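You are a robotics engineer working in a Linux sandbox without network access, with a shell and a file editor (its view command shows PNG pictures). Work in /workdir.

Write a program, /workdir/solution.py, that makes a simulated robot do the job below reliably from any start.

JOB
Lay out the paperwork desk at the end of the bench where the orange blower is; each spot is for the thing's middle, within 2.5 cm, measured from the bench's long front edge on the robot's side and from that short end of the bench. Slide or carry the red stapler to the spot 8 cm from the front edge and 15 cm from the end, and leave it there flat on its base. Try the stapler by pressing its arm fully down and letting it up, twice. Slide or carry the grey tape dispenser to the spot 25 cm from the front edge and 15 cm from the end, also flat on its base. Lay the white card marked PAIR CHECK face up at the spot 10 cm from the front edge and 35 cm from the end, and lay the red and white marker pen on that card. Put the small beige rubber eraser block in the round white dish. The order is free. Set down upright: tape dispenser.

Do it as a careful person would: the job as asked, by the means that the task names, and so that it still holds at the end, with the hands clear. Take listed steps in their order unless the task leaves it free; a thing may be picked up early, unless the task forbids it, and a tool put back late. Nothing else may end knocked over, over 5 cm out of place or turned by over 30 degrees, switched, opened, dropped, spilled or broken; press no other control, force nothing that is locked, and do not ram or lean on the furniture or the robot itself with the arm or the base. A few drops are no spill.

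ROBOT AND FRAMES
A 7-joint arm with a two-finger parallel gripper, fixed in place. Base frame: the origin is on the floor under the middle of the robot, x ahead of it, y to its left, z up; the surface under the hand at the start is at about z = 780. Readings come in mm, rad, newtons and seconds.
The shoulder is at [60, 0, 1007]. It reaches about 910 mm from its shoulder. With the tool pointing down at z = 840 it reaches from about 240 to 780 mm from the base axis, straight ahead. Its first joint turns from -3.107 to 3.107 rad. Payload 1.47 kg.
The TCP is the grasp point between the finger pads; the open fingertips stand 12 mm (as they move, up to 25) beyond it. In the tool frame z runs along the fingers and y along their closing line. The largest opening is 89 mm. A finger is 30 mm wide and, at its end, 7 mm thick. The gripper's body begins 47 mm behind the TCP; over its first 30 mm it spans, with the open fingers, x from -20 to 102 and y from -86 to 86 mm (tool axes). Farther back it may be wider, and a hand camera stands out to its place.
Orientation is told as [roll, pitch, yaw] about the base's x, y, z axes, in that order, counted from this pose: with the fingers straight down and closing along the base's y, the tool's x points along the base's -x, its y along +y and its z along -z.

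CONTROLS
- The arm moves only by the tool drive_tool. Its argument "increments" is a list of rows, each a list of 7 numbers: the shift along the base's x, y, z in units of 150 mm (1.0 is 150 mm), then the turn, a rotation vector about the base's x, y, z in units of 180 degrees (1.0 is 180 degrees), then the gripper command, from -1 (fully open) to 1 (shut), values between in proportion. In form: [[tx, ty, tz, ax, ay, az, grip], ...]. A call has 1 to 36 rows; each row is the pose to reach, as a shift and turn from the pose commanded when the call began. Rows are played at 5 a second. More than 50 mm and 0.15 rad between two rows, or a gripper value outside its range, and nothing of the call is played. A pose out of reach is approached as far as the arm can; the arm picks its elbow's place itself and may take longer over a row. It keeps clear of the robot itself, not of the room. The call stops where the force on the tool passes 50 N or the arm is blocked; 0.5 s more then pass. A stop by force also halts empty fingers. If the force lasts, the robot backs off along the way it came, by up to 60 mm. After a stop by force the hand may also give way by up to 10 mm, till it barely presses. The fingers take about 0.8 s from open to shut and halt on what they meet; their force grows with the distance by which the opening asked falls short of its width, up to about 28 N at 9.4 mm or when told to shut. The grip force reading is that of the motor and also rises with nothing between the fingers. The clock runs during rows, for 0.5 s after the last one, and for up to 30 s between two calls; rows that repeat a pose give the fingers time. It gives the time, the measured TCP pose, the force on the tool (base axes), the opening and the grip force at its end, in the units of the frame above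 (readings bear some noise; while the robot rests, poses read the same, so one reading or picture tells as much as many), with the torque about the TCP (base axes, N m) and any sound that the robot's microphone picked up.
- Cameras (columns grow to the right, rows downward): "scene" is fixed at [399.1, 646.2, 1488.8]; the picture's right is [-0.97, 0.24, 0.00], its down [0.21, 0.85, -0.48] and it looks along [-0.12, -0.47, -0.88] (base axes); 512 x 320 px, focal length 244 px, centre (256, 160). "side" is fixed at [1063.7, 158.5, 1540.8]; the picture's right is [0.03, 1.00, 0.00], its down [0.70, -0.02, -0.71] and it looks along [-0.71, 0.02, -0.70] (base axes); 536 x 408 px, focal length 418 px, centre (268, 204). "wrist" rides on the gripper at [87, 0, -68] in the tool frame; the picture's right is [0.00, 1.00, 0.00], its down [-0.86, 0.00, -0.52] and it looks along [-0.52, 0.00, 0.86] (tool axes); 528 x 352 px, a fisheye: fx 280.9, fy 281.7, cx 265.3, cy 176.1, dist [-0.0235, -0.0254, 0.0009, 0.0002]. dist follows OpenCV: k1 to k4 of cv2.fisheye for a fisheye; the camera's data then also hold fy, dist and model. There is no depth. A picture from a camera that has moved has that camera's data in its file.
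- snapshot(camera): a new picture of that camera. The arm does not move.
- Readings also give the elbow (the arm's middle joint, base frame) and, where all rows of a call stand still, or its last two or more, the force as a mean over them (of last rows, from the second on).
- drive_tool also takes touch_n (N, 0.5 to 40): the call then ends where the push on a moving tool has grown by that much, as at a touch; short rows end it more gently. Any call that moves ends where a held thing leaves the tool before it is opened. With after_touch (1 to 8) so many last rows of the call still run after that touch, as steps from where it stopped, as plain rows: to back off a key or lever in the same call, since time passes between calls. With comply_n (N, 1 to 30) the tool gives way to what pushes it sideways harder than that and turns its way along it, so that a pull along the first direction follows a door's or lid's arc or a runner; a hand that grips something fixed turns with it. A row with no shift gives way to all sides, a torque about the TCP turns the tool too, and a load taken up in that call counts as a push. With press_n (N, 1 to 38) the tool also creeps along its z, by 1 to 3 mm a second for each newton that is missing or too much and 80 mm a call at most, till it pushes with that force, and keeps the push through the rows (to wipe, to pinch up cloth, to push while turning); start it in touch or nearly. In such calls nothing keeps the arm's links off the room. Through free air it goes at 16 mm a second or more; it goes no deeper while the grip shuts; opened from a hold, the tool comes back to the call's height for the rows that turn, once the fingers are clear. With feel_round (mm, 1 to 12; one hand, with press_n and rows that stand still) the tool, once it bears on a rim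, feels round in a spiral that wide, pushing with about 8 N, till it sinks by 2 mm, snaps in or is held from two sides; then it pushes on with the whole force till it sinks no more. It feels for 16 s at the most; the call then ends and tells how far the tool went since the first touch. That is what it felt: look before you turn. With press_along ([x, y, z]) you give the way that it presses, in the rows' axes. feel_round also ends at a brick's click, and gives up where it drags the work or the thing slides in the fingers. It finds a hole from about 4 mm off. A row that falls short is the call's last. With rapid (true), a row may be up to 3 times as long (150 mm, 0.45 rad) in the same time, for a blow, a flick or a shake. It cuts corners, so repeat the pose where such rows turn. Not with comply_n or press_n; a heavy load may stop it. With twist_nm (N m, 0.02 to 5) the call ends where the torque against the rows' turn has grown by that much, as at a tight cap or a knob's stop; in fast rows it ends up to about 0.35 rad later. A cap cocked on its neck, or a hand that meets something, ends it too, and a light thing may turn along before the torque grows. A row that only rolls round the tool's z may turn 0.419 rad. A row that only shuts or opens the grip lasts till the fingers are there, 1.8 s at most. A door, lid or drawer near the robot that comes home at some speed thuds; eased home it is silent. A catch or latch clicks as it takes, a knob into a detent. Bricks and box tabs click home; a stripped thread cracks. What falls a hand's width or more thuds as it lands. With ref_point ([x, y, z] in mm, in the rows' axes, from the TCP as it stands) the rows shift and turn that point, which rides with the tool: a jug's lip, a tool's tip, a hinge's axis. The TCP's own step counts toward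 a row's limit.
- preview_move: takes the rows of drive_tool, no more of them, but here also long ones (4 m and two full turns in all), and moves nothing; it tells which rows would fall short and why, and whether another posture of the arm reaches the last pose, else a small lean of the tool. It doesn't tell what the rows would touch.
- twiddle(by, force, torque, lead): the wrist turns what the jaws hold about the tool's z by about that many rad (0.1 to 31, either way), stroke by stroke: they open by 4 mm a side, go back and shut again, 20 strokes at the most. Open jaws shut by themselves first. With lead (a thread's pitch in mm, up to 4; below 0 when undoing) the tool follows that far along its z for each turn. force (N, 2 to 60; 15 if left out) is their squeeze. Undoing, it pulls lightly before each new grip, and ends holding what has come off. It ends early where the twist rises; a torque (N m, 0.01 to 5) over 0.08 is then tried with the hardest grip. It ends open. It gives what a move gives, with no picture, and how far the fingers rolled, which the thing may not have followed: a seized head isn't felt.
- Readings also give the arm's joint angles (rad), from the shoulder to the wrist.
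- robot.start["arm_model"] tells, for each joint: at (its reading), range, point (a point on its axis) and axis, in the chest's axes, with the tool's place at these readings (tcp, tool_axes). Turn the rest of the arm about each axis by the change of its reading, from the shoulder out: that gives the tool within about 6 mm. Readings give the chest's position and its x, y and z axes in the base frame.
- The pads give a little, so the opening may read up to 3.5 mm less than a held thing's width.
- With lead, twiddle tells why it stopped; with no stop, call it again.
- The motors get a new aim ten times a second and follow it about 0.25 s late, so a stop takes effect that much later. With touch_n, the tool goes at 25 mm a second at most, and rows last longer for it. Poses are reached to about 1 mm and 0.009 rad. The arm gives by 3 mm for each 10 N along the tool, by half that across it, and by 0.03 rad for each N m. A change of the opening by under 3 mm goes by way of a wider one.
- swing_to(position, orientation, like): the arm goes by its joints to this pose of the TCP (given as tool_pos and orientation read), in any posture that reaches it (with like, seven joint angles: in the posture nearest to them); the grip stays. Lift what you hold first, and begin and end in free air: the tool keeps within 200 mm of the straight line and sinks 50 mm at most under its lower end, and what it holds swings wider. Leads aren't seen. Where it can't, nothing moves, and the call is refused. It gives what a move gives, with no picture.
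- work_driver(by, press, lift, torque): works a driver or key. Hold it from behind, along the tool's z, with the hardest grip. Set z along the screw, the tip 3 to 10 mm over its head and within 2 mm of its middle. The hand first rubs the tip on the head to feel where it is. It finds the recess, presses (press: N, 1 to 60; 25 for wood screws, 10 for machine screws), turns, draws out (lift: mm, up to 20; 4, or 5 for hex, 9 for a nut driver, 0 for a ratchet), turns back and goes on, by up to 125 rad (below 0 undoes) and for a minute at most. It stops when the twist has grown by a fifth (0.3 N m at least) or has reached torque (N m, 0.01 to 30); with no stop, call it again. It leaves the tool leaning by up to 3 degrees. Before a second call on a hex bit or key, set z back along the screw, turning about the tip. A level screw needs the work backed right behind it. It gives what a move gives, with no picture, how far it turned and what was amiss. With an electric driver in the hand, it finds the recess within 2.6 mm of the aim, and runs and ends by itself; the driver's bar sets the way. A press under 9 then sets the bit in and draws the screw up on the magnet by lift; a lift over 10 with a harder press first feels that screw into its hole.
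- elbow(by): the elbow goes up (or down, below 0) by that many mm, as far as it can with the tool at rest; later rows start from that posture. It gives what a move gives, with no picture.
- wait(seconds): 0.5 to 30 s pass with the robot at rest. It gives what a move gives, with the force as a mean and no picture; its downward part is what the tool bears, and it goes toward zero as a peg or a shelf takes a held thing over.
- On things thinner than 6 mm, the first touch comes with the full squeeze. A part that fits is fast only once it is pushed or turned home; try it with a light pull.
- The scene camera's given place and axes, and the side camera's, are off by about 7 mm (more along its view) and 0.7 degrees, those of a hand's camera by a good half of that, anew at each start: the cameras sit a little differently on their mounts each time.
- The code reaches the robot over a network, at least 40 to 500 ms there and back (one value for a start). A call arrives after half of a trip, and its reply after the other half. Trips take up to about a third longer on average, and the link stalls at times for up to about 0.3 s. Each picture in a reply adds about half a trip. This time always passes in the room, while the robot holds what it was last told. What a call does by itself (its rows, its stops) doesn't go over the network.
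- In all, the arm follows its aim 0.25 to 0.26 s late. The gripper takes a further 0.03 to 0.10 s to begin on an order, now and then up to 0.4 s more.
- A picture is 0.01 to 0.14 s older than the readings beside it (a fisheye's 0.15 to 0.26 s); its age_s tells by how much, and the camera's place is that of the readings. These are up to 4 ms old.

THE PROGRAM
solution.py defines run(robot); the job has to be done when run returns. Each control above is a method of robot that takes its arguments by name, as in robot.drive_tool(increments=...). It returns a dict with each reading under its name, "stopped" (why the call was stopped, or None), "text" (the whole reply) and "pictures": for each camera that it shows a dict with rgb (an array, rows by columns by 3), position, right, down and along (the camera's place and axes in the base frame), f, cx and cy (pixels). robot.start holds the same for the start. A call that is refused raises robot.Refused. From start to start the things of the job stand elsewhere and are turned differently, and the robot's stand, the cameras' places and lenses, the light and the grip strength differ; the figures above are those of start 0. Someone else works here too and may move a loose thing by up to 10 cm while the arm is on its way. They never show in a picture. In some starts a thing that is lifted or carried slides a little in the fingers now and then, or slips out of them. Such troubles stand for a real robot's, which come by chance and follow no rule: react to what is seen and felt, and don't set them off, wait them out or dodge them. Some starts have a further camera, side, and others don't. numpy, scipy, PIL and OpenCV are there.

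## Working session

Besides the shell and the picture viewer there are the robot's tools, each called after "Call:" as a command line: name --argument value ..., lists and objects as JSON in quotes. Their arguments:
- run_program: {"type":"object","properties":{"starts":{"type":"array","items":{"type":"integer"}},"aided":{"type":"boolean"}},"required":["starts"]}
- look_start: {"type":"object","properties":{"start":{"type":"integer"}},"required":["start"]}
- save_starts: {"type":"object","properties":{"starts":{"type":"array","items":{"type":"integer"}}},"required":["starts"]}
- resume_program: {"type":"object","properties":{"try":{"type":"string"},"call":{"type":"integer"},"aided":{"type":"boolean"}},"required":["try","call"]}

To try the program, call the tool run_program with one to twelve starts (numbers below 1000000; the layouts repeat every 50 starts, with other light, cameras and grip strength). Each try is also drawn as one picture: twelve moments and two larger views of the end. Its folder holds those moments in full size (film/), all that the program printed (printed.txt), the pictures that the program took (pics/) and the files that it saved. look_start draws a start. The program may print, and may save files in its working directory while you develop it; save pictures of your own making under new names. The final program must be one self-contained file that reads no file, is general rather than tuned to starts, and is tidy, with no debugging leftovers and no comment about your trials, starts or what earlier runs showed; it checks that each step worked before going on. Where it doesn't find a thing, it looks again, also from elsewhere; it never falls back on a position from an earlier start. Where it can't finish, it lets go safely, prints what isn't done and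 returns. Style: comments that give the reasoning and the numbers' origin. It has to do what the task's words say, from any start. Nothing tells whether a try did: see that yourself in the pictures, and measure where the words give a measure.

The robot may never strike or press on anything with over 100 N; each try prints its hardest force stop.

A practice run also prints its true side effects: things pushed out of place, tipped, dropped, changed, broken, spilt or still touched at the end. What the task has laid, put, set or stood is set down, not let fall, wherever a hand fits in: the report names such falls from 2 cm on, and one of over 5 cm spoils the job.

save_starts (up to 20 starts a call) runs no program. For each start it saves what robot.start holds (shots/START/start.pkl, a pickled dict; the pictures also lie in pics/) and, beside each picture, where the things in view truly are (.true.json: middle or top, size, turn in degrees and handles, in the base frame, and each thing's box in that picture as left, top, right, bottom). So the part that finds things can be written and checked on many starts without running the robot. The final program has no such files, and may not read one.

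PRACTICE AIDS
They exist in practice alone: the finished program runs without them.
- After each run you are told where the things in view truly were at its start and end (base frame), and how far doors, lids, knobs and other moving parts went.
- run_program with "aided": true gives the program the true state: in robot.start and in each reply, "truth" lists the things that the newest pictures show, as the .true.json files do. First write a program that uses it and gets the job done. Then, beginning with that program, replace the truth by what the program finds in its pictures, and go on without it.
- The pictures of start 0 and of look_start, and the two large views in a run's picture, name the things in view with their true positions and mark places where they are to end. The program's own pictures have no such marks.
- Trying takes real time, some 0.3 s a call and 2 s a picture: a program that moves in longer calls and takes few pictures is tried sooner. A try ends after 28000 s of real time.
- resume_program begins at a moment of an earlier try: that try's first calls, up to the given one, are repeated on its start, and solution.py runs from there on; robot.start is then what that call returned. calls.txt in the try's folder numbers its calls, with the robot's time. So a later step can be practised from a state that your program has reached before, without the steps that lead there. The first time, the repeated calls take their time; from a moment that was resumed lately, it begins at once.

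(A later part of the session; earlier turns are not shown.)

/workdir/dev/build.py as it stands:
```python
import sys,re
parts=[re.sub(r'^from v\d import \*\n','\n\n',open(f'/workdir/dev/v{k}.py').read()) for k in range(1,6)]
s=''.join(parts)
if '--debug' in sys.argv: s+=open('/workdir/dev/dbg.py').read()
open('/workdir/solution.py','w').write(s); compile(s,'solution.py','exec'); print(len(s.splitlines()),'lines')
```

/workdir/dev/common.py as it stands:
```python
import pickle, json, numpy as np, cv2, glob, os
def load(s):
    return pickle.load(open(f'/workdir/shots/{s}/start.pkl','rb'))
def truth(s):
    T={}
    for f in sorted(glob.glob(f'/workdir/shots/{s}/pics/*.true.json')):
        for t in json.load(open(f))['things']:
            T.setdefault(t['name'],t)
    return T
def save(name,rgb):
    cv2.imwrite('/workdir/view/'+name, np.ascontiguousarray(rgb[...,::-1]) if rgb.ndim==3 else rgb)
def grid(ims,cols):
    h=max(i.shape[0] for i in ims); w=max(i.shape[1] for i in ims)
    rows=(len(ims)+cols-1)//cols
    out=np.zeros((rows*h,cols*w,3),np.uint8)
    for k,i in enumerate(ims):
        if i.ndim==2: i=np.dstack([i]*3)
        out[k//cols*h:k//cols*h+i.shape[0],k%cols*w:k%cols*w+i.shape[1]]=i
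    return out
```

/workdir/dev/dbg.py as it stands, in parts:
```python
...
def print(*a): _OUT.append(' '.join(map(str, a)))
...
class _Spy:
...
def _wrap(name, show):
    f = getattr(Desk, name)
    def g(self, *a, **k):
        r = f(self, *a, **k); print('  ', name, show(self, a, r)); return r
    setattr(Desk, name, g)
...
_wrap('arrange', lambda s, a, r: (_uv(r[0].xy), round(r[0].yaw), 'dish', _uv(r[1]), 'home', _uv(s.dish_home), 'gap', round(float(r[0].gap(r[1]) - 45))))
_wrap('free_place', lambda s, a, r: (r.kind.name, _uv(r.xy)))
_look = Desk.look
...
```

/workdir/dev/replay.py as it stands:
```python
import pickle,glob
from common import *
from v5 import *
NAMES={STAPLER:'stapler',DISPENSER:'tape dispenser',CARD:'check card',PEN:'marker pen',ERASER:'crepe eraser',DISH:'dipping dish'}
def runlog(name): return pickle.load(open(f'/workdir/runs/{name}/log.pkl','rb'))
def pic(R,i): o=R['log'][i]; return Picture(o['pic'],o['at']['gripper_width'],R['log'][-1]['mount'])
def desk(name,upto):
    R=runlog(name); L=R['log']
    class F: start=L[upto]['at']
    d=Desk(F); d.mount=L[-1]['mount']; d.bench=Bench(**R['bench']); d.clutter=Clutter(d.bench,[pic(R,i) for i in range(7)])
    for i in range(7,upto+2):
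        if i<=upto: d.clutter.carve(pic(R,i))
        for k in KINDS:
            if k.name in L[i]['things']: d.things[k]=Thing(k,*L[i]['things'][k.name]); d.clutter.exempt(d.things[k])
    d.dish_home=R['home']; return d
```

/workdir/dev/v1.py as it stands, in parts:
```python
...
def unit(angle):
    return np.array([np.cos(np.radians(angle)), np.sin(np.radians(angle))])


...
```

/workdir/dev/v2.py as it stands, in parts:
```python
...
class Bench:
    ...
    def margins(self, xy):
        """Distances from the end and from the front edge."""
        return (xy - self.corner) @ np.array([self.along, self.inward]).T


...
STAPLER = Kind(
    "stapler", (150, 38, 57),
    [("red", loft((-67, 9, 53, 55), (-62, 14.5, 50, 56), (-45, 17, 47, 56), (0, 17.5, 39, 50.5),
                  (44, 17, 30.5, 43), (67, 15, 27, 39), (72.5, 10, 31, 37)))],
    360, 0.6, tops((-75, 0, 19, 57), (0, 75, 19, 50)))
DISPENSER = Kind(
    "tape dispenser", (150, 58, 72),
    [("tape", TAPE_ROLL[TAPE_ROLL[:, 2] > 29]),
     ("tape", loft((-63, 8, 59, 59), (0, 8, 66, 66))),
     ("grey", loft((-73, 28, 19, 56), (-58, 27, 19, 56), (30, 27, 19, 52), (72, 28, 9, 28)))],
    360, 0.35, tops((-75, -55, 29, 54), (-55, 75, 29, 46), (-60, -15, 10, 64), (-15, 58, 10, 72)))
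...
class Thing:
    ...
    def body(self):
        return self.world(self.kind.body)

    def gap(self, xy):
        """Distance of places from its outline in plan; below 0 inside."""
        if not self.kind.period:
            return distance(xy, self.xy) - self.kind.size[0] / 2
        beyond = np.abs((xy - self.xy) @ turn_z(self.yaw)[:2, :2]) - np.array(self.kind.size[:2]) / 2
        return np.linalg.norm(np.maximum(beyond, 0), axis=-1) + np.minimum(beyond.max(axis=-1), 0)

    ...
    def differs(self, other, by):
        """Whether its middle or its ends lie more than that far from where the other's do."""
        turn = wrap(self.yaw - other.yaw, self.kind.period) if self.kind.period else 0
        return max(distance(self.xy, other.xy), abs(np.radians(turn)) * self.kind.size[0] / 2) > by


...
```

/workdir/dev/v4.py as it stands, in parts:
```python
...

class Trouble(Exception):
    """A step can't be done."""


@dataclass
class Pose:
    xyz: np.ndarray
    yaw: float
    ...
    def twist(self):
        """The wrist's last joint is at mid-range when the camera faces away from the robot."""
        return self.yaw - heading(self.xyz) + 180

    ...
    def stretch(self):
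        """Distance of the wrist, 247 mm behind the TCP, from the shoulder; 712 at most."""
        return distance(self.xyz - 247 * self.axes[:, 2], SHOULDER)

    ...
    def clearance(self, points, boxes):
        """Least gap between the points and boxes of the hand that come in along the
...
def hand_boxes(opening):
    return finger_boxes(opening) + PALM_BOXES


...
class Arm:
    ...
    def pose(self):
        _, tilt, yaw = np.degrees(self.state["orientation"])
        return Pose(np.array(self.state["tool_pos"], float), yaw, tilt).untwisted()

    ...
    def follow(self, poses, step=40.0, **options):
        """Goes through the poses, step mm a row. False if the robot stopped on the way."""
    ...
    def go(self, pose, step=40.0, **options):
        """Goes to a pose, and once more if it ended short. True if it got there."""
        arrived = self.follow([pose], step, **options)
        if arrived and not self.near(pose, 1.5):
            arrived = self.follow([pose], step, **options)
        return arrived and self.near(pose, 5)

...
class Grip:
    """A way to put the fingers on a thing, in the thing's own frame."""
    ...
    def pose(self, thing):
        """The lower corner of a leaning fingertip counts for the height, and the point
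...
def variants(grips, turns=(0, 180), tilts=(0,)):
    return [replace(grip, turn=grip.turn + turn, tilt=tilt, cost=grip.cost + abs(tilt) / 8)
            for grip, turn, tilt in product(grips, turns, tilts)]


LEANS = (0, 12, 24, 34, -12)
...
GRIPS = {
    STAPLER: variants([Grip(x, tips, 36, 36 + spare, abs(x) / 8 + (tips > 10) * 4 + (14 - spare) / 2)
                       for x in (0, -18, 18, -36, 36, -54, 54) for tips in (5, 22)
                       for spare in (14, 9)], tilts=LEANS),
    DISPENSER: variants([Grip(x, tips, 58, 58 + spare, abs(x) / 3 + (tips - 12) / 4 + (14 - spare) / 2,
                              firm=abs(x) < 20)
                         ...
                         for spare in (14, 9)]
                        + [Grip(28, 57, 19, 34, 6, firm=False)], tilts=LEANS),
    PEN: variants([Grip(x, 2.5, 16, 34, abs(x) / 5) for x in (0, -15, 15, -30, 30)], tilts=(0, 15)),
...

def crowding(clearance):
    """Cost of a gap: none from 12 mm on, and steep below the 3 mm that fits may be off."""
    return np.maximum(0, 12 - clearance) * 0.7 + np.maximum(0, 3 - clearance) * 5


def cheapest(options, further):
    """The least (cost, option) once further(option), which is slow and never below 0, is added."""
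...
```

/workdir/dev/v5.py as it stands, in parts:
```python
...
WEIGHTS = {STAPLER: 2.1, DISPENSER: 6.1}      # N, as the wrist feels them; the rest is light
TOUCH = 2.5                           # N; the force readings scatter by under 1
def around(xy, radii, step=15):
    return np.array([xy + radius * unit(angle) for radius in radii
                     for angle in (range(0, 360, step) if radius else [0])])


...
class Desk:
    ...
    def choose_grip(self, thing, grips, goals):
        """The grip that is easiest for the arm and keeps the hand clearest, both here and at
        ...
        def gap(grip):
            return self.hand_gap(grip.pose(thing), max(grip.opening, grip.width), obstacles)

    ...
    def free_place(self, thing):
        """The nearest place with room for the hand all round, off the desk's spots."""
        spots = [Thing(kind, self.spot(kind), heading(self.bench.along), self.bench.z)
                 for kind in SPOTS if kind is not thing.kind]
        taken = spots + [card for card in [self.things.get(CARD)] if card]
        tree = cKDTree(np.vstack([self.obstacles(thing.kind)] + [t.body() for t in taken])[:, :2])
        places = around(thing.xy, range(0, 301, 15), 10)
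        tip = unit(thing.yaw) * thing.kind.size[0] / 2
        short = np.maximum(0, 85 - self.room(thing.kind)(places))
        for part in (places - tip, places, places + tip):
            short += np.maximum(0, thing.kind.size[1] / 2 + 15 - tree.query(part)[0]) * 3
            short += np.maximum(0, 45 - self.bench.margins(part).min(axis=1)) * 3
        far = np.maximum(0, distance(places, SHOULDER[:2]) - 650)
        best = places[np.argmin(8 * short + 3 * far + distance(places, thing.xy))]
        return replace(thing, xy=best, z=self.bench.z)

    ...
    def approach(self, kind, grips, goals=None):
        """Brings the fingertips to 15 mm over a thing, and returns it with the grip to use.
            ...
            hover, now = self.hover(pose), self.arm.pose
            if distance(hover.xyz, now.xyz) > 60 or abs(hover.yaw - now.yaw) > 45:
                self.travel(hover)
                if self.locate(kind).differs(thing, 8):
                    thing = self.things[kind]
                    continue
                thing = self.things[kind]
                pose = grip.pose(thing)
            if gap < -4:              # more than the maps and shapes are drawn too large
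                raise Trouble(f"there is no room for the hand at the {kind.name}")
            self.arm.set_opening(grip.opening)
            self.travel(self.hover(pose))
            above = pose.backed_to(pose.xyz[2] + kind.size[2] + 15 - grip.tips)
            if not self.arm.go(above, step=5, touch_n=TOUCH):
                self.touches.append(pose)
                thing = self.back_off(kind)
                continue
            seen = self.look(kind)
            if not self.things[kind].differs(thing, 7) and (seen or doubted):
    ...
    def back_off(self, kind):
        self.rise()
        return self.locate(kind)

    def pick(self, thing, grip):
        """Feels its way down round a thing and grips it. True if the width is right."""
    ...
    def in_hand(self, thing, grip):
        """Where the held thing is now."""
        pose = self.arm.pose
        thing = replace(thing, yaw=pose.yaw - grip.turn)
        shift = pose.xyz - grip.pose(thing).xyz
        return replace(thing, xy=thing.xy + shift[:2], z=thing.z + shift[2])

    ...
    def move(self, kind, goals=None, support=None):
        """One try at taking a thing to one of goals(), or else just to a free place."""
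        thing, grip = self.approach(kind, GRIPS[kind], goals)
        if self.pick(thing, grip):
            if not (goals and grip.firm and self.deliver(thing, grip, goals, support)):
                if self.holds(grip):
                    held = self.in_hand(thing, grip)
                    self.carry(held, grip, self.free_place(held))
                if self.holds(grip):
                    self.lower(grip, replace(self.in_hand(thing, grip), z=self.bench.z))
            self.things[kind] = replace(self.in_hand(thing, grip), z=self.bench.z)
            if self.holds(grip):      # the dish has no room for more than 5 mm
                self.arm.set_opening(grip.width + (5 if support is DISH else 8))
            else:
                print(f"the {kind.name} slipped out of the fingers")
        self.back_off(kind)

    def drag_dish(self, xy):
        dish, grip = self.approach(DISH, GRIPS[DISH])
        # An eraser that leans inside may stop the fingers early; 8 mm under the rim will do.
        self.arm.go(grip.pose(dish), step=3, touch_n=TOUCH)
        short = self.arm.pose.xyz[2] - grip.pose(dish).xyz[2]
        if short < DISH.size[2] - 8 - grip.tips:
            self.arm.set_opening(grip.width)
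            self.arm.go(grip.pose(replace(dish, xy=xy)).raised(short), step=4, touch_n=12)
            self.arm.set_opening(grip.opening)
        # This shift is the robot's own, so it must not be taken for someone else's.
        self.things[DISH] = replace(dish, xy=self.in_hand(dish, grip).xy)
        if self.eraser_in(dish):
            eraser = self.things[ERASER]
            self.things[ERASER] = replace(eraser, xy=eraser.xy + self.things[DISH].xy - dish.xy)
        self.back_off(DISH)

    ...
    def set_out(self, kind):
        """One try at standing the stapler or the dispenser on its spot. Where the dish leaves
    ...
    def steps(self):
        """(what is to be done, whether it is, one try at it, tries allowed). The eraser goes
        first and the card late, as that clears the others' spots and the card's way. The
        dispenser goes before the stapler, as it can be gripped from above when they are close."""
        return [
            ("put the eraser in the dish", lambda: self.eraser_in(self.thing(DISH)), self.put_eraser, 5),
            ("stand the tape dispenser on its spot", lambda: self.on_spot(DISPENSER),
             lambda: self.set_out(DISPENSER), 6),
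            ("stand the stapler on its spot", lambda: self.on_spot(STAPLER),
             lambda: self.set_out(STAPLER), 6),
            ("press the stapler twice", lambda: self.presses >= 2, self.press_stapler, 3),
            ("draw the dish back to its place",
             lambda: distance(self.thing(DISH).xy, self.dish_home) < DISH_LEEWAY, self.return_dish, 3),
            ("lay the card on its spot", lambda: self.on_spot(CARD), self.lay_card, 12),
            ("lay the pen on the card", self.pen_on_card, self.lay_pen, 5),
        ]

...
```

```bash
cd /workdir; grep -n "" runs/015_start124/dbg.txt | sed -n 30,110p | cut -c1-220
```

```text
30:      #29 t81 drive r3 uv[80, 268] h36.2 rpy[0, 0, -45] w44.9 F[0.07, 0.12, 0.02] j3 0.5   
31:      #30 t84 drive r8 uv[79, 268] h163.2 rpy[0, 0, -45] w44.9 F[-0.27, -0.22, 0.38] j3 0.5   
32:      #31 t86 drive r3 uv[79, 268] h163.0 rpy[0, 0, -45] w89.0 F[0.27, -0.1, 0.13] j3 0.5   
33:    fit[10] eraser [81, 267] yaw135 s0.97 err [ 2.3 -2.9] -0 z16
34:about to stand the tape dispenser on its spot
35:   arrange ([150, 250], -5, 'dish', [54, 282], 'home', [80, 267], 'gap', 12)
36:      #33 t89 drive r4 uv[81, 267] h162.0 rpy[0, 0, -45] w89.0 F[-0.07, -0.07, 0.02] j3 0.5   
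37:    fit[11] dish [80, 268] yaw0 s0.97 err [-0.4 -1. ] 0 z23
38:      #35 t92 drive r3 uv[81, 267] h162.1 rpy[0, 0, -45] w29.8 F[-0.05, -0.01, 0.13] j3 0.5   
39:      #36 t94 drive r4 uv[80, 266] h162.1 rpy[0, 0, -45] w29.8 F[0.03, -0.2, -0.12] j3 0.5   
40:      #37 t98 drive r18 uv[80, 266] h81.3 rpy[0, 0, -45] w29.8 F[0.0, 0.07, -0.28] j3 0.5 {'touch_n': 2.5}  
41:      #38 t100 drive r3 uv[80, 268] h82.8 rpy[0, 0, -45] w29.8 F[0.3, -0.15, 0.02] j3 0.5 {'touch_n': 2.5}  
42:    fit[12] dish [80, 268] yaw0 s0.91 err [-0.2 -0.7] 0 z23
43:   approach ('dish', 'x=0 tips=29 width=52 opening=30 cost=0 turn=-45 tilt=0 y=0 firm=1', 'clear', 39.8)
44:      #40 t105 drive r13 uv[82, 267] h51.8 rpy[0, 0, -45] w29.8 F[0.08, 0.17, -0.34] j3 0.5 {'touch_n': 2.5}  
45:      #41 t106 drive r3 uv[80, 268] h50.9 rpy[0, 0, -45] w29.8 F[-0.31, -0.19, 0.2] j3 0.5 {'touch_n': 2.5}  
46:      #42 t108 drive r3 uv[80, 268] h50.7 rpy[0, 0, -45] w51.0 F[-0.34, 0.15, -0.57] j3 0.5   
47:      #43 t111 drive r10 uv[55, 283] h50.4 rpy[0, 0, -45] w51.0 F[0.62, -0.45, -0.27] j3 0.5 {'touch_n': 12}  
48:      #44 t113 drive r3 uv[55, 282] h50.5 rpy[0, 0, -45] w30.2 F[-0.1, -0.16, 0.11] j3 0.5   
49:      #45 t115 drive r7 uv[54, 282] h159.1 rpy[0, 0, -45] w30.2 F[0.06, 0.03, 0.42] j3 0.5   
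50:      #46 t118 drive r3 uv[54, 282] h159.6 rpy[0, 0, -45] w88.9 F[0.21, -0.12, 0.01] j3 0.5   
51:    fit[13] dish [55, 282] yaw0 s0.96 err [ 0.3 -0.3] 0 z23
52:      #48 t127 drive r36 uv[460, 188] h160.8 rpy[-1, 0, -154] w88.9 F[-0.15, -0.18, -0.06] j3 0.1   
53:      #49 t133 drive r25 uv[719, 128] h156.7 rpy[0, 0, 135] w88.9 F[-0.04, -0.13, 0.1] j3 -0.2   
54:    fit[14] tape dispenser [723, 127] yaw-45 s0.84 err [-0.3 -1.1] 0 z36
55:      #51 t136 drive r3 uv[719, 128] h156.7 rpy[0, 0, 135] w71.7 F[0.11, 0.03, -0.19] j3 -0.2   
56:      #52 t138 drive r4 uv[723, 126] h159.4 rpy[0, 0, 135] w71.7 F[0.26, -0.28, 0.29] j3 -0.2   
57:      #53 t142 drive r13 uv[723, 127] h109.7 rpy[0, 0, 135] w71.7 F[0.11, 0.07, 0.02] j3 -0.1 {'touch_n': 2.5}  
58:      #54 t143 drive r3 uv[723, 128] h108.4 rpy[0, 0, 135] w71.7 F[0.13, 0.2, -0.44] j3 -0.1 {'touch_n': 2.5}  
59:    fit[15] tape dispenser [723, 128] yaw-45 s0.71 err [ 0.2 -1.4] 0 z36
60:   approach ('tape dispenser', 'x=0 tips=12 width=58 opening=72 cost=0 turn=-540 tilt=0 y=0 firm=1', 'clear', 6.2)
61:      #56 t151 drive r28 uv[722, 128] h33.3 rpy[0, 0, 135] w71.7 F[0.04, 0.11, -0.12] j3 -0.1 {'touch_n': 2.5}  
62:      #57 t153 drive r3 uv[722, 128] h33.5 rpy[0, 0, 135] w58.0 F[0.26, 1.1, 1.48] j3 -0.1   
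63:      #58 t161 drive r36 uv[347, 120] h46.6 rpy[0, 0, 135] w58.0 F[2.33, -2.55, 2.31] j3 0.1   
64:      #59 t169 drive r33 uv[153, 249] h46.2 rpy[0, 0, 175] w58.0 F[-1.6, -7.5, 7.96] j3 0.3   
65:      #60 t170 drive r3 uv[151, 251] h45.9 rpy[0, 0, 175] w58.0 F[-0.5, -6.7, 7.61] j3 0.3   
66:      #61 t172 drive r3 uv[151, 251] h45.8 rpy[0, 0, 175] w58.0 F[1.18, -7.84, 10.2] j3 0.3   
67:      #62 t173 drive r14 uv[149, 250] h45.9 rpy[0, 0, 175] w58.0 F[-0.3, -2.2, -1.2] j3 0.3 {'touch_n': 8.1} TOUCH 
68:   free_place ('tape dispenser', [178, 243])
69:      #63 t176 drive r6 uv[176, 245] h46.2 rpy[0, 0, 175] w58.0 F[-2.18, 0.99, -0.66] j3 0.3   
70:      #64 t177 drive r3 uv[178, 244] h46.0 rpy[-1, 0, 175] w58.0 F[-0.99, 3.34, 0.7] j3 0.3   
71:      #65 t179 drive r3 uv[178, 242] h45.8 rpy[0, 0, 175] w58.0 F[-0.8, 2.91, 1.42] j3 0.3   
72:      #66 t180 drive r14 uv[179, 241] h46.1 rpy[0, 0, 175] w58.0 F[1.2, 0.2, -2.0] j3 0.3 {'touch_n': 8.1} TOUCH 
73:      #67 t182 drive r3 uv[179, 241] h46.1 rpy[0, -1, 174] w65.5 F[-0.11, -0.24, -0.4] j3 0.3   
74:      #68 t185 drive r7 uv[180, 241] h159.6 rpy[0, -1, 174] w65.5 F[-0.18, -0.28, 0.24] j3 0.3   
75:      #69 t187 drive r3 uv[180, 241] h159.4 rpy[0, -1, 174] w88.8 F[0.01, -0.05, -0.17] j3 0.3   
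76:    fit[16] tape dispenser [195, 253] yaw-5 s0.85 err [-0.4 -0.7] -0 z36
77:about to stand the tape dispenser on its spot
78:   arrange ([150, 250], -5, 'dish', [55, 282], 'home', [80, 267], 'gap', 11)
79:      #71 t190 drive r4 uv[194, 255] h157.9 rpy[0, 0, 175] w88.8 F[0.06, -0.17, -0.01] j3 0.3   
80:    fit[17] tape dispenser [196, 253] yaw-5 s0.86 err [-0.  -0.7] -0 z36
81:      #73 t194 drive r3 uv[194, 255] h158.0 rpy[0, 0, 175] w73.0 F[0.17, 0.13, -0.06] j3 0.3   
82:      #74 t196 drive r4 uv[195, 253] h159.8 rpy[0, 0, 175] w73.0 F[0.14, -0.29, 0.15] j3 0.3   
83:      #75 t199 drive r13 uv[197, 250] h108.1 rpy[0, 0, 175] w73.0 F[0.23, -0.18, 0.05] j3 0.3 {'touch_n': 2.5}  
84:      #76 t201 drive r3 uv[195, 254] h109.0 rpy[0, 0, 175] w73.0 F[-0.06, 0.02, 0.2] j3 0.3 {'touch_n': 2.5}  
85:    fit[18] tape dispenser [196, 253] yaw-6 s0.78 err [ 0.4 -1.2] -1 z36
86:   approach ('tape dispenser', 'x=0 tips=12 width=58 opening=72 cost=0 turn=-540 tilt=0 y=0 firm=1', 'clear', 28.8)
87:      #78 t208 drive r28 uv[196, 252] h31.3 rpy[0, 0, 174] w73.0 F[-0.24, 0.01, 0.09] j3 0.3 {'touch_n': 2.5}  
88:      #79 t210 drive r3 uv[196, 253] h33.6 rpy[0, 0, 175] w73.0 F[0.1, -0.22, -0.09] j3 0.3 {'touch_n': 2.5}  
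89:      #80 t212 drive r3 uv[195, 253] h34.1 rpy[0, 0, 175] w58.0 F[-0.32, 2.0, 1.21] j3 0.3   
90:      #81 t214 drive r7 uv[150, 252] h44.7 rpy[0, 0, 175] w58.0 F[-0.01, 0.06, -6.18] j3 0.3   
91:      #82 t216 drive r3 uv[150, 250] h44.8 rpy[0, 0, 175] w58.0 F[0.55, 0.22, -5.94] j3 0.3   
92:      #83 t219 drive r14 uv[150, 251] h34.0 rpy[0, 0, 175] w58.0 F[0.6, 0.3, -6.0] j3 0.3 {'touch_n': 8.1} TOUCH 
93:      #84 t221 drive r3 uv[150, 251] h34.0 rpy[0, 0, 175] w65.6 F[-0.12, 0.11, -0.72] j3 0.3   
94:      #85 t224 drive r8 uv[149, 250] h159.8 rpy[0, 0, 175] w65.6 F[0.05, 0.02, 0.01] j3 0.3   
95:      #86 t226 drive r3 uv[149, 250] h159.6 rpy[0, 0, 175] w88.8 F[-0.03, 0.04, 0.2] j3 0.3   
96:    fit[19] tape dispenser [151, 250] yaw-5 s0.87 err [ 0.3 -1.7] 0 z36
97:about to stand the stapler on its spot
98:   arrange ([150, 80], -45, 'dish', [55, 282], 'home', [80, 267], 'gap', 139)
99:      #88 t233 drive r24 uv[663, 201] h159.2 rpy[0, 0, 135] w88.8 F[0.27, -0.34, -0.17] j3 -0.1   
100:    fit[20] stapler [661, 203] yaw-45 s0.97 err [-1.4 -0.6] 0 z16
101:      #90 t236 drive r3 uv[663, 201] h159.2 rpy[0, 0, 135] w49.6 F[0.06, -0.18, -0.03] j3 -0.1   
102:      #91 t238 drive r4 uv[661, 204] h159.5 rpy[0, 0, 135] w49.6 F[0.18, 0.08, 0.09] j3 -0.1   
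103:      #92 t242 drive r15 uv[662, 204] h95.5 rpy[0, 0, 135] w49.6 F[0.34, 0.21, 0.18] j3 -0.1 {'touch_n': 2.5}  
104:    fit[21] stapler [660, 203] yaw-45 s0.98 err [-1.8 -0.5] 0 z16
105:   approach ('stapler', 'x=0 tips=5 width=36 opening=50 cost=0 turn=-540 tilt=0 y=0 firm=1', 'clear', 4.2)
106:      #94 t249 drive r25 uv[660, 203] h30.3 rpy[0, 0, 135] w49.6 F[0.43, -0.23, -0.23] j3 -0.1 {'touch_n': 2.5}  
107:      #95 t251 drive r3 uv[660, 204] h30.7 rpy[0, 0, 135] w35.7 F[-0.32, 0.12, 1.38] j3 -0.1   
108:      #96 t259 drive r36 uv[318, 81] h41.6 rpy[0, 0, 135] w34.7 F[-0.24, 0.12, -1.93] j3 0.2   
109:      #97 t264 drive r18 uv[152, 79] h39.6 rpy[0, 0, 135] w34.7 F[0.67, -0.29, 1.5] j3 0.5   
110:      #98 t266 drive r3 uv[150, 80] h40.4 rpy[0, 0, 135] w34.7 F[0.28, -0.23, -1.43] j3 0.5   
```

```bash
cd /workdir/dev; cat > t16.py <<'E'
from replay import *
import sys
for n in sorted(glob.glob('/workdir/runs/'+sys.argv[1])):
    R=runlog(n.split('/')[-1]); L=R['log']
    e=np.array([o['at']['elbow'] for o in L]); j=np.array([o['at']['joint angles'] for o in L])
    k=np.argmin(e[:,2])
    print(n[-13:], 'low elbow',e[k].round(), 'j',j[k].round(1),'jmin',j.min(0).round(1),'jmax',j.max(0).round(1))
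print([ (a['range']) for a in pickle.load(open(glob.glob('/workdir/shots/*/start.pkl')[0],'rb'))['arm_model']['joints']])
E
python t16.py '01[345]*'
```

```text
s/013_start17 low elbow [ 333.  -52. 1122.] j [-0.4  1.2  1.6  1.7 -0.6  1.2 -1.2] jmin [-1.8 -0.8 -1.1  1.  -0.9  0.4 -1.7] jmax [1.5 1.2 2.7 2.8 0.6 1.5 2. ]
s/013_start20 low elbow [  66.  277. 1110.] j [-1.4 -1.2  1.9  1.4  0.9  1.3  1.1] jmin [-2.3 -1.2 -0.1  1.1 -0.4 -0.  -2.5] jmax [1.1 0.5 1.9 2.8 2.5 1.6 1.8]
s/013_start21 low elbow [-174. -102. 1155.] j [ 0.5 -1.2  0.7  2.9  0.8  0.9 -0.4] jmin [-0.6 -1.2  0.   1.4 -0.4  0.4 -2.4] jmax [0.7 0.6 1.1 2.9 0.8 1.4 2.6]
s/014_start15 low elbow [-196.  -78. 1137.] j [ 0.4 -1.2  0.7  2.8  0.9  1.  -0.5] jmin [-2.1 -1.2  0.1  1.2 -1.   0.4 -2. ] jmax [0.9 1.  2.1 2.9 1.1 1.5 2.1]
s/014_start22 low elbow [ -50. -199. 1198.] j [ 1.1 -1.1  0.1  3.  -0.1  0.7  0.2] jmin [-0.3 -1.1 -0.2  1.4 -0.7  0.4 -2.2] jmax [1.1 0.5 0.6 3.  0.6 1.4 1.8]
s/014_start67 low elbow [ 280.  124. 1161.] j [ 0.4  0.9  0.6  1.3 -0.2  1.1 -1.4] jmin [-0.3 -0.8 -0.1  1.1 -0.5  0.4 -1.6] jmax [0.8 0.9 0.9 2.8 0.6 1.5 1.6]
s/014_start71 low elbow [-185.  -91. 1147.] j [ 0.5 -1.2  0.7  2.9  0.9  0.9 -0.5] jmin [-0.5 -1.2  0.1  1.1 -0.4  0.4 -1.8] jmax [0.5 0.7 1.2 2.9 0.9 1.4 2.6]
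/015_start101 low elbow [ -90. -148. 1219.] j [ 0.8 -1.  -0.1  2.9 -0.2  0.7  0.3] jmin [-0.3 -1.  -0.1  1.5 -0.9  0.4 -1.6] jmax [1.2 0.5 0.7 2.9 0.6 1.7 2.7]
/015_start112 low elbow [ 284.   50. 1195.] j [ 0.3  0.7 -0.2  1.3 -0.   1.   0.9] jmin [-0.3 -0.8 -0.9  1.1 -0.9  0.4 -2. ] jmax [1.8 0.7 0.6 2.9 0.6 1.5 1.9]
/015_start124 low elbow [-119. -144. 1199.] j [ 0.8 -1.   0.5  2.9  0.5  0.7 -0.2] jmin [-0.3 -1.  -0.2  1.4 -0.4  0.4 -1.8] jmax [1.  0.5 0.9 2.9 0.6 1.4 1.8]
/015_start154 low elbow [-135. -133. 1186.] j [ 0.7 -1.1  0.6  2.9  0.7  0.8 -0.3] jmin [-0.3 -1.1 -0.1  1.3 -0.7  0.4 -2. ] jmax [0.8 0.7 1.1 2.9 0.7 1.5 1.9]
/015_start176 low elbow [-184.   25. 1173.] j [ 0.  -1.1  0.6  2.9  0.8  0.9 -0.5] jmin [-1.8 -1.1  0.1  1.3 -0.4  0.4 -1.9] jmax [0.6 0.6 1.9 2.9 0.8 1.4 1.6]
s/015_start57 low elbow [  34.  258. 1152.] j [-1.3 -0.9  2.2  1.4  0.8  1.  -0.2] jmin [-2.3 -1.   0.1  1.1 -0.6  0.4 -1.8] jmax [0.5 0.5 2.2 2.8 0.9 1.6 1.7]
s/015_start65 low elbow [ 239.  188. 1152.] j [ 0.6  1.   1.   1.3 -1.   1.4 -1.2] jmin [-0.4 -1.   0.   1.2 -1.   0.4 -1.6] jmax [1.1 1.  1.  2.9 0.6 1.5 2.1]
s/015_start67 low elbow [ 281.  126. 1163.] j [ 0.4  0.9  0.6  1.3 -0.3  1.1 -1.4] jmin [-0.3 -0.8 -0.1  1.1 -0.4  0.4 -1.6] jmax [1.2 0.9 0.9 2.8 0.6 1.5 2. ]Traceback (most recent call last):
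  File "/workdir/dev/t16.py", line 8, in <module>
    print([ (a['range']) for a in pickle.load(open(glob.glob('/workdir/shots/*/start.pkl')[0],'rb'))['arm_model']['joints']])
                                  ~~~~~~~~~~~~~~~~~~~~~~~~~~~~~~~~~~~~~~~~~~~~~~~~~~~~~~~~~~~~~~~~~~~~~~~~~~~~~~~^^^^^^^^^^
KeyError: 'joints'
```

```bash
cd /workdir/dev; cp v4.py v4_b.py; cp v5.py v5_b.py; python - <<'E'
import re
s=open('v4.py').read()
s=s.replace("""                        + [Grip(28, 57, 19, 34, 6, firm=False)], tilts=LEANS),""","""                        + [Grip(28, 57, 19, 34, 14)], tilts=LEANS),""")
s=s.replace("""

def crowding(clearance):""","""

def shoves(kind, side):
    \"\"\"Shut fingers, 30 mm thick either way, low down and 8 mm off one end of a thing.\"\"\"
    return variants([Grip(side * (kind.size[0] / 2 + 15 + 8), kind.size[2] / 6, 0, 0, 0)],
                    (0, 90, 180, 270), LEANS)


def crowding(clearance):""")
s=s.replace('''class Trouble(Exception):
    """A step can't be done."""
''','''class Trouble(Exception):
    """A step can't be done."""


class Cramped(Trouble):
    """The hand has no room at a thing."""
''')
open('v4.py','w').write(s)
s=open('v5.py').read()
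s=s.replace("""            if gap < -4:              # more than the maps and shapes are drawn too large
                raise Trouble(f"there is no room for the hand at the {kind.name}")
""","""            # The maps and shapes are drawn up to 4 mm too large, but a touch proves them right.
            touched = any(thing.gap(bad.xyz[:2]) < 30 for bad in self.touches)
            if gap < (0 if touched else -4):
                raise Cramped(f"there is no room for the hand at the {kind.name}")
""")
s=s.replace("""        thing, grip = self.approach(kind, GRIPS[kind], goals)
        if self.pick(thing, grip):""","""        try:
            thing, grip = self.approach(kind, GRIPS[kind], goals)
        except Cramped:
            return self.shove(kind)
        if self.pick(thing, grip):""")
s=s.replace("""    def drag_dish(self, xy):""","""    def shove(self, kind):
        \"\"\"Pushes a thing along its length, which can't tip it over, towards the nearest place
        where it can be gripped. After 100 mm at most it is looked at again, as it may veer.\"\"\"
        thing, obstacles = self.things[kind], self.obstacles(kind)[:, :2]

        def pushed(way):
            return replace(self.things[kind], xy=self.things[kind].xy + way * unit(thing.yaw))

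        options = []
        for side in (-1, 1):
            start = crowding(self.choose_grip(thing, shoves(kind, -side), None)[1])
            for length in range(30, 211, 30):
                there = pushed(side * length)
                if (there.gap(obstacles).min() < min(0, thing.gap(obstacles).min() - 2)
                        or self.bench.margins(there.body()[:, :2]).min() < 10):
                    break
                options.append((start + length / 20, side * length))
        if not options:
            raise Trouble(f"the {kind.name} is hemmed in")
        way = cheapest(options, lambda way: crowding(
            self.choose_grip(pushed(way), GRIPS[kind], None)[1]))[1]
        way = np.clip(way, -100, 100)
        seen, grip = self.approach(kind, shoves(kind, -np.sign(way)), lambda: [pushed(way)])
        if not seen.differs(thing, 15):
            if self.arm.go(grip.pose(seen), step=3, touch_n=TOUCH):
                # Sliding takes less than the thing's weight; more means that it has met something.
                self.arm.follow([grip.pose(pushed(way + 8 * np.sign(way)))], step=5,
                                touch_n=WEIGHTS.get(kind, 0) + 4)
                self.things[kind] = replace(self.in_hand(seen, grip), z=seen.z)
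                self.arm.follow([grip.pose(pushed(-8 * np.sign(way)))], step=5)
            else:
                self.touches.append(grip.pose(seen))
        self.back_off(kind)

    def drag_dish(self, xy):""")
s=s.replace("places = around(thing.xy, range(0, 301, 15), 10)","places = around(thing.xy, range(30, 301, 15), 10)")
s=s.replace("lambda: self.set_out(DISPENSER), 6)","lambda: self.set_out(DISPENSER), 8)").replace("lambda: self.set_out(STAPLER), 6)","lambda: self.set_out(STAPLER), 8)")
open('v5.py','w').write(s)
E
cat > t17.py <<'E'
from replay import *
import time
d=desk('015_start176',39); B=d.bench; t=d.things[STAPLER]
def show(t,G,goals=None):
    t0=time.time(); g,gap=d.choose_grip(t,G,goals); p=g.pose(t)
    print(B.margins(t.xy).round(),'x',g.x,'tips',round(g.tips),'turn',round(g.turn),'tilt',g.tilt,'gap %.1f twist %.0f stretch %.0f'%(gap,p.twist(),p.stretch()),'own %.1f'%p.clearance(t.body(),hand_boxes(g.opening)),'%.1fs'%(time.time()-t0))
for s in (-1,1): show(t,shoves(STAPLER,s))
for w in range(-210,211,30): show(replace(t,xy=t.xy+w*unit(t.yaw)),GRIPS[STAPLER])
E
python t17.py
```

```text
[639. 248.] x -98.0 tips 10 turn -450 tilt 34 gap 20.9 twist 28 stretch 438 own 1.0 0.1s
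[639. 248.] x 98.0 tips 10 turn -450 tilt 24 gap 9.7 twist 42 stretch 599 own 1.0 0.1s
[429. 248.] x 0 tips 5 turn -540 tilt 0 gap 4.0 twist -72 stretch 527 own -15.0 0.2s
[459. 248.] x 0 tips 5 turn -540 tilt 0 gap 6.8 twist -69 stretch 535 own -15.0 0.1s
[489. 248.] x 0 tips 5 turn -540 tilt 12 gap 11.7 twist -67 stretch 528 own -15.0 0.1s
[519. 248.] x -18 tips 5 turn -540 tilt 24 gap 12.9 twist -66 stretch 518 own -13.2 0.2s
[549. 248.] x -54 tips 5 turn -540 tilt 12 gap 10.0 twist -66 stretch 530 own -13.8 0.3s
[579. 248.] x -54 tips 5 turn -540 tilt 34 gap 3.3 twist -64 stretch 514 own -13.6 0.6s
[609. 248.] x -18 tips 5 turn -540 tilt 0 gap -2.2 twist -58 stretch 589 own -13.3 0.7s
[639. 248.] x -36 tips 22 turn -540 tilt 12 gap -6.3 twist -58 stretch 571 own -14.2 0.6s
[669. 248.] x -54 tips 22 turn -540 tilt 24 gap -8.5 twist -57 stretch 553 own -13.9 0.6s
[699. 248.] x -54 tips 5 turn -540 tilt 34 gap -11.8 twist -55 stretch 547 own -13.6 0.6s
[729. 248.] x -54 tips 22 turn -540 tilt 12 gap -13.1 twist -53 stretch 606 own -14.1 0.5s
[759. 248.] x 18 tips 22 turn -540 tilt 12 gap -13.7 twist -46 stretch 667 own -14.4 0.4s
[789. 248.] x 0 tips 5 turn -540 tilt 12 gap -14.7 twist -46 stretch 673 own -15.0 0.4s
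[819. 248.] x 0 tips 5 turn -540 tilt 24 gap -14.7 twist -44 stretch 658 own -14.8 0.3s
[849. 248.] x -18 tips 22 turn -540 tilt 24 gap -13.9 twist -44 stretch 667 own -13.5 0.2s
```

```bash
cd /workdir/dev; python - <<'E'
s=open('v4.py').read()
a=s.index('def shoves'); b=s.index('def crowding')
s=s[:a]+'''def shoves(kind, end):
    """Shut fingers, which stand out by up to 22 mm, low down and 6 mm off one end of a thing."""
    return variants([Grip(end * (kind.size[0] / 2 + 22 + 6), kind.size[2] / 6, 0, 0, 0)],
                    (0, 90, 180, 270), LEANS)


'''+s[b:]
open('v4.py','w').write(s)
s=open('v5.py').read()
a=s.index('    def shove(self'); b=s.index('    def drag_dish')
s=s[:a]+'''    def choose_shove(self, thing):
        """How far along its length, ahead or back, a thing has to go to be gripped."""
        obstacles = self.obstacles(thing.kind)[:, :2]
        least = min(0, thing.gap(obstacles).min() - 2)
        options = []
        for side in (-1, 1):
            cost = crowding(self.choose_grip(thing, shoves(thing.kind, -side), None)[1])
            for way in side * np.arange(30, 211, 30):
                there = thing.ahead(way)
                if (there.gap(obstacles).min() < least
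                        or self.bench.margins(there.body()[:, :2]).min() < 10):
                    break
                options.append((cost + abs(way) / 20, way))
        if not options:
            raise Trouble(f"the {thing.kind.name} is hemmed in")
        return cheapest(options, lambda way: crowding(
            self.choose_grip(thing.ahead(way), GRIPS[thing.kind], None)[1]))[1]

    def shove(self, kind):
        """Pushes a thing along its length, which can't tip it over. It may veer, so after
        100 mm at most it is looked at again."""
        planned = self.things[kind]
        way = np.clip(self.choose_shove(planned), -100, 100)
        side = np.sign(way)
        thing, grip = self.approach(kind, shoves(kind, -side), lambda: [planned.ahead(way)])
        if thing.differs(planned, 15):
            pass                      # someone has moved it, so the plan is void
        elif self.arm.go(grip.pose(thing), step=3, touch_n=TOUCH):
            # Sliding takes less than its weight; more means that it has met something.
            self.arm.follow([grip.pose(thing.ahead(way + side * more)) for more in (10, 0)],
                            step=5, touch_n=WEIGHTS.get(kind, 0) + 4)
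            self.things[kind] = replace(thing, xy=self.in_hand(thing, grip).xy)
        else:
            self.touches.append(grip.pose(thing))
        self.back_off(kind)

'''+s[b:]
open('v5.py','w').write(s)
s=open('v2.py').read()
s=s.replace('''    def gap(self, xy):
        """Distance of places from its outline''','''    def ahead(self, way):
        return replace(self, xy=self.xy + way * unit(self.yaw))

    def gap(self, xy):
        """Distance of places from its outline''')
open('v2.py','w').write(s)
s=open('dbg.py').read()
s=s.replace("_wrap('free_place'","_wrap('choose_shove', lambda s, a, r: (a[0].kind.name, r))\n_wrap('free_place'")
open('dbg.py','w').write(s)
E
python t17.py | head -2; python build.py --debug
```

```text
[639. 248.] x -103.0 tips 10 turn -450 tilt 34 gap 20.9 twist 28 stretch 435 own 2.2 0.1s
[639. 248.] x 103.0 tips 10 turn -450 tilt 24 gap 14.7 twist 42 stretch 602 own 6.0 0.1s
1659 lines
```

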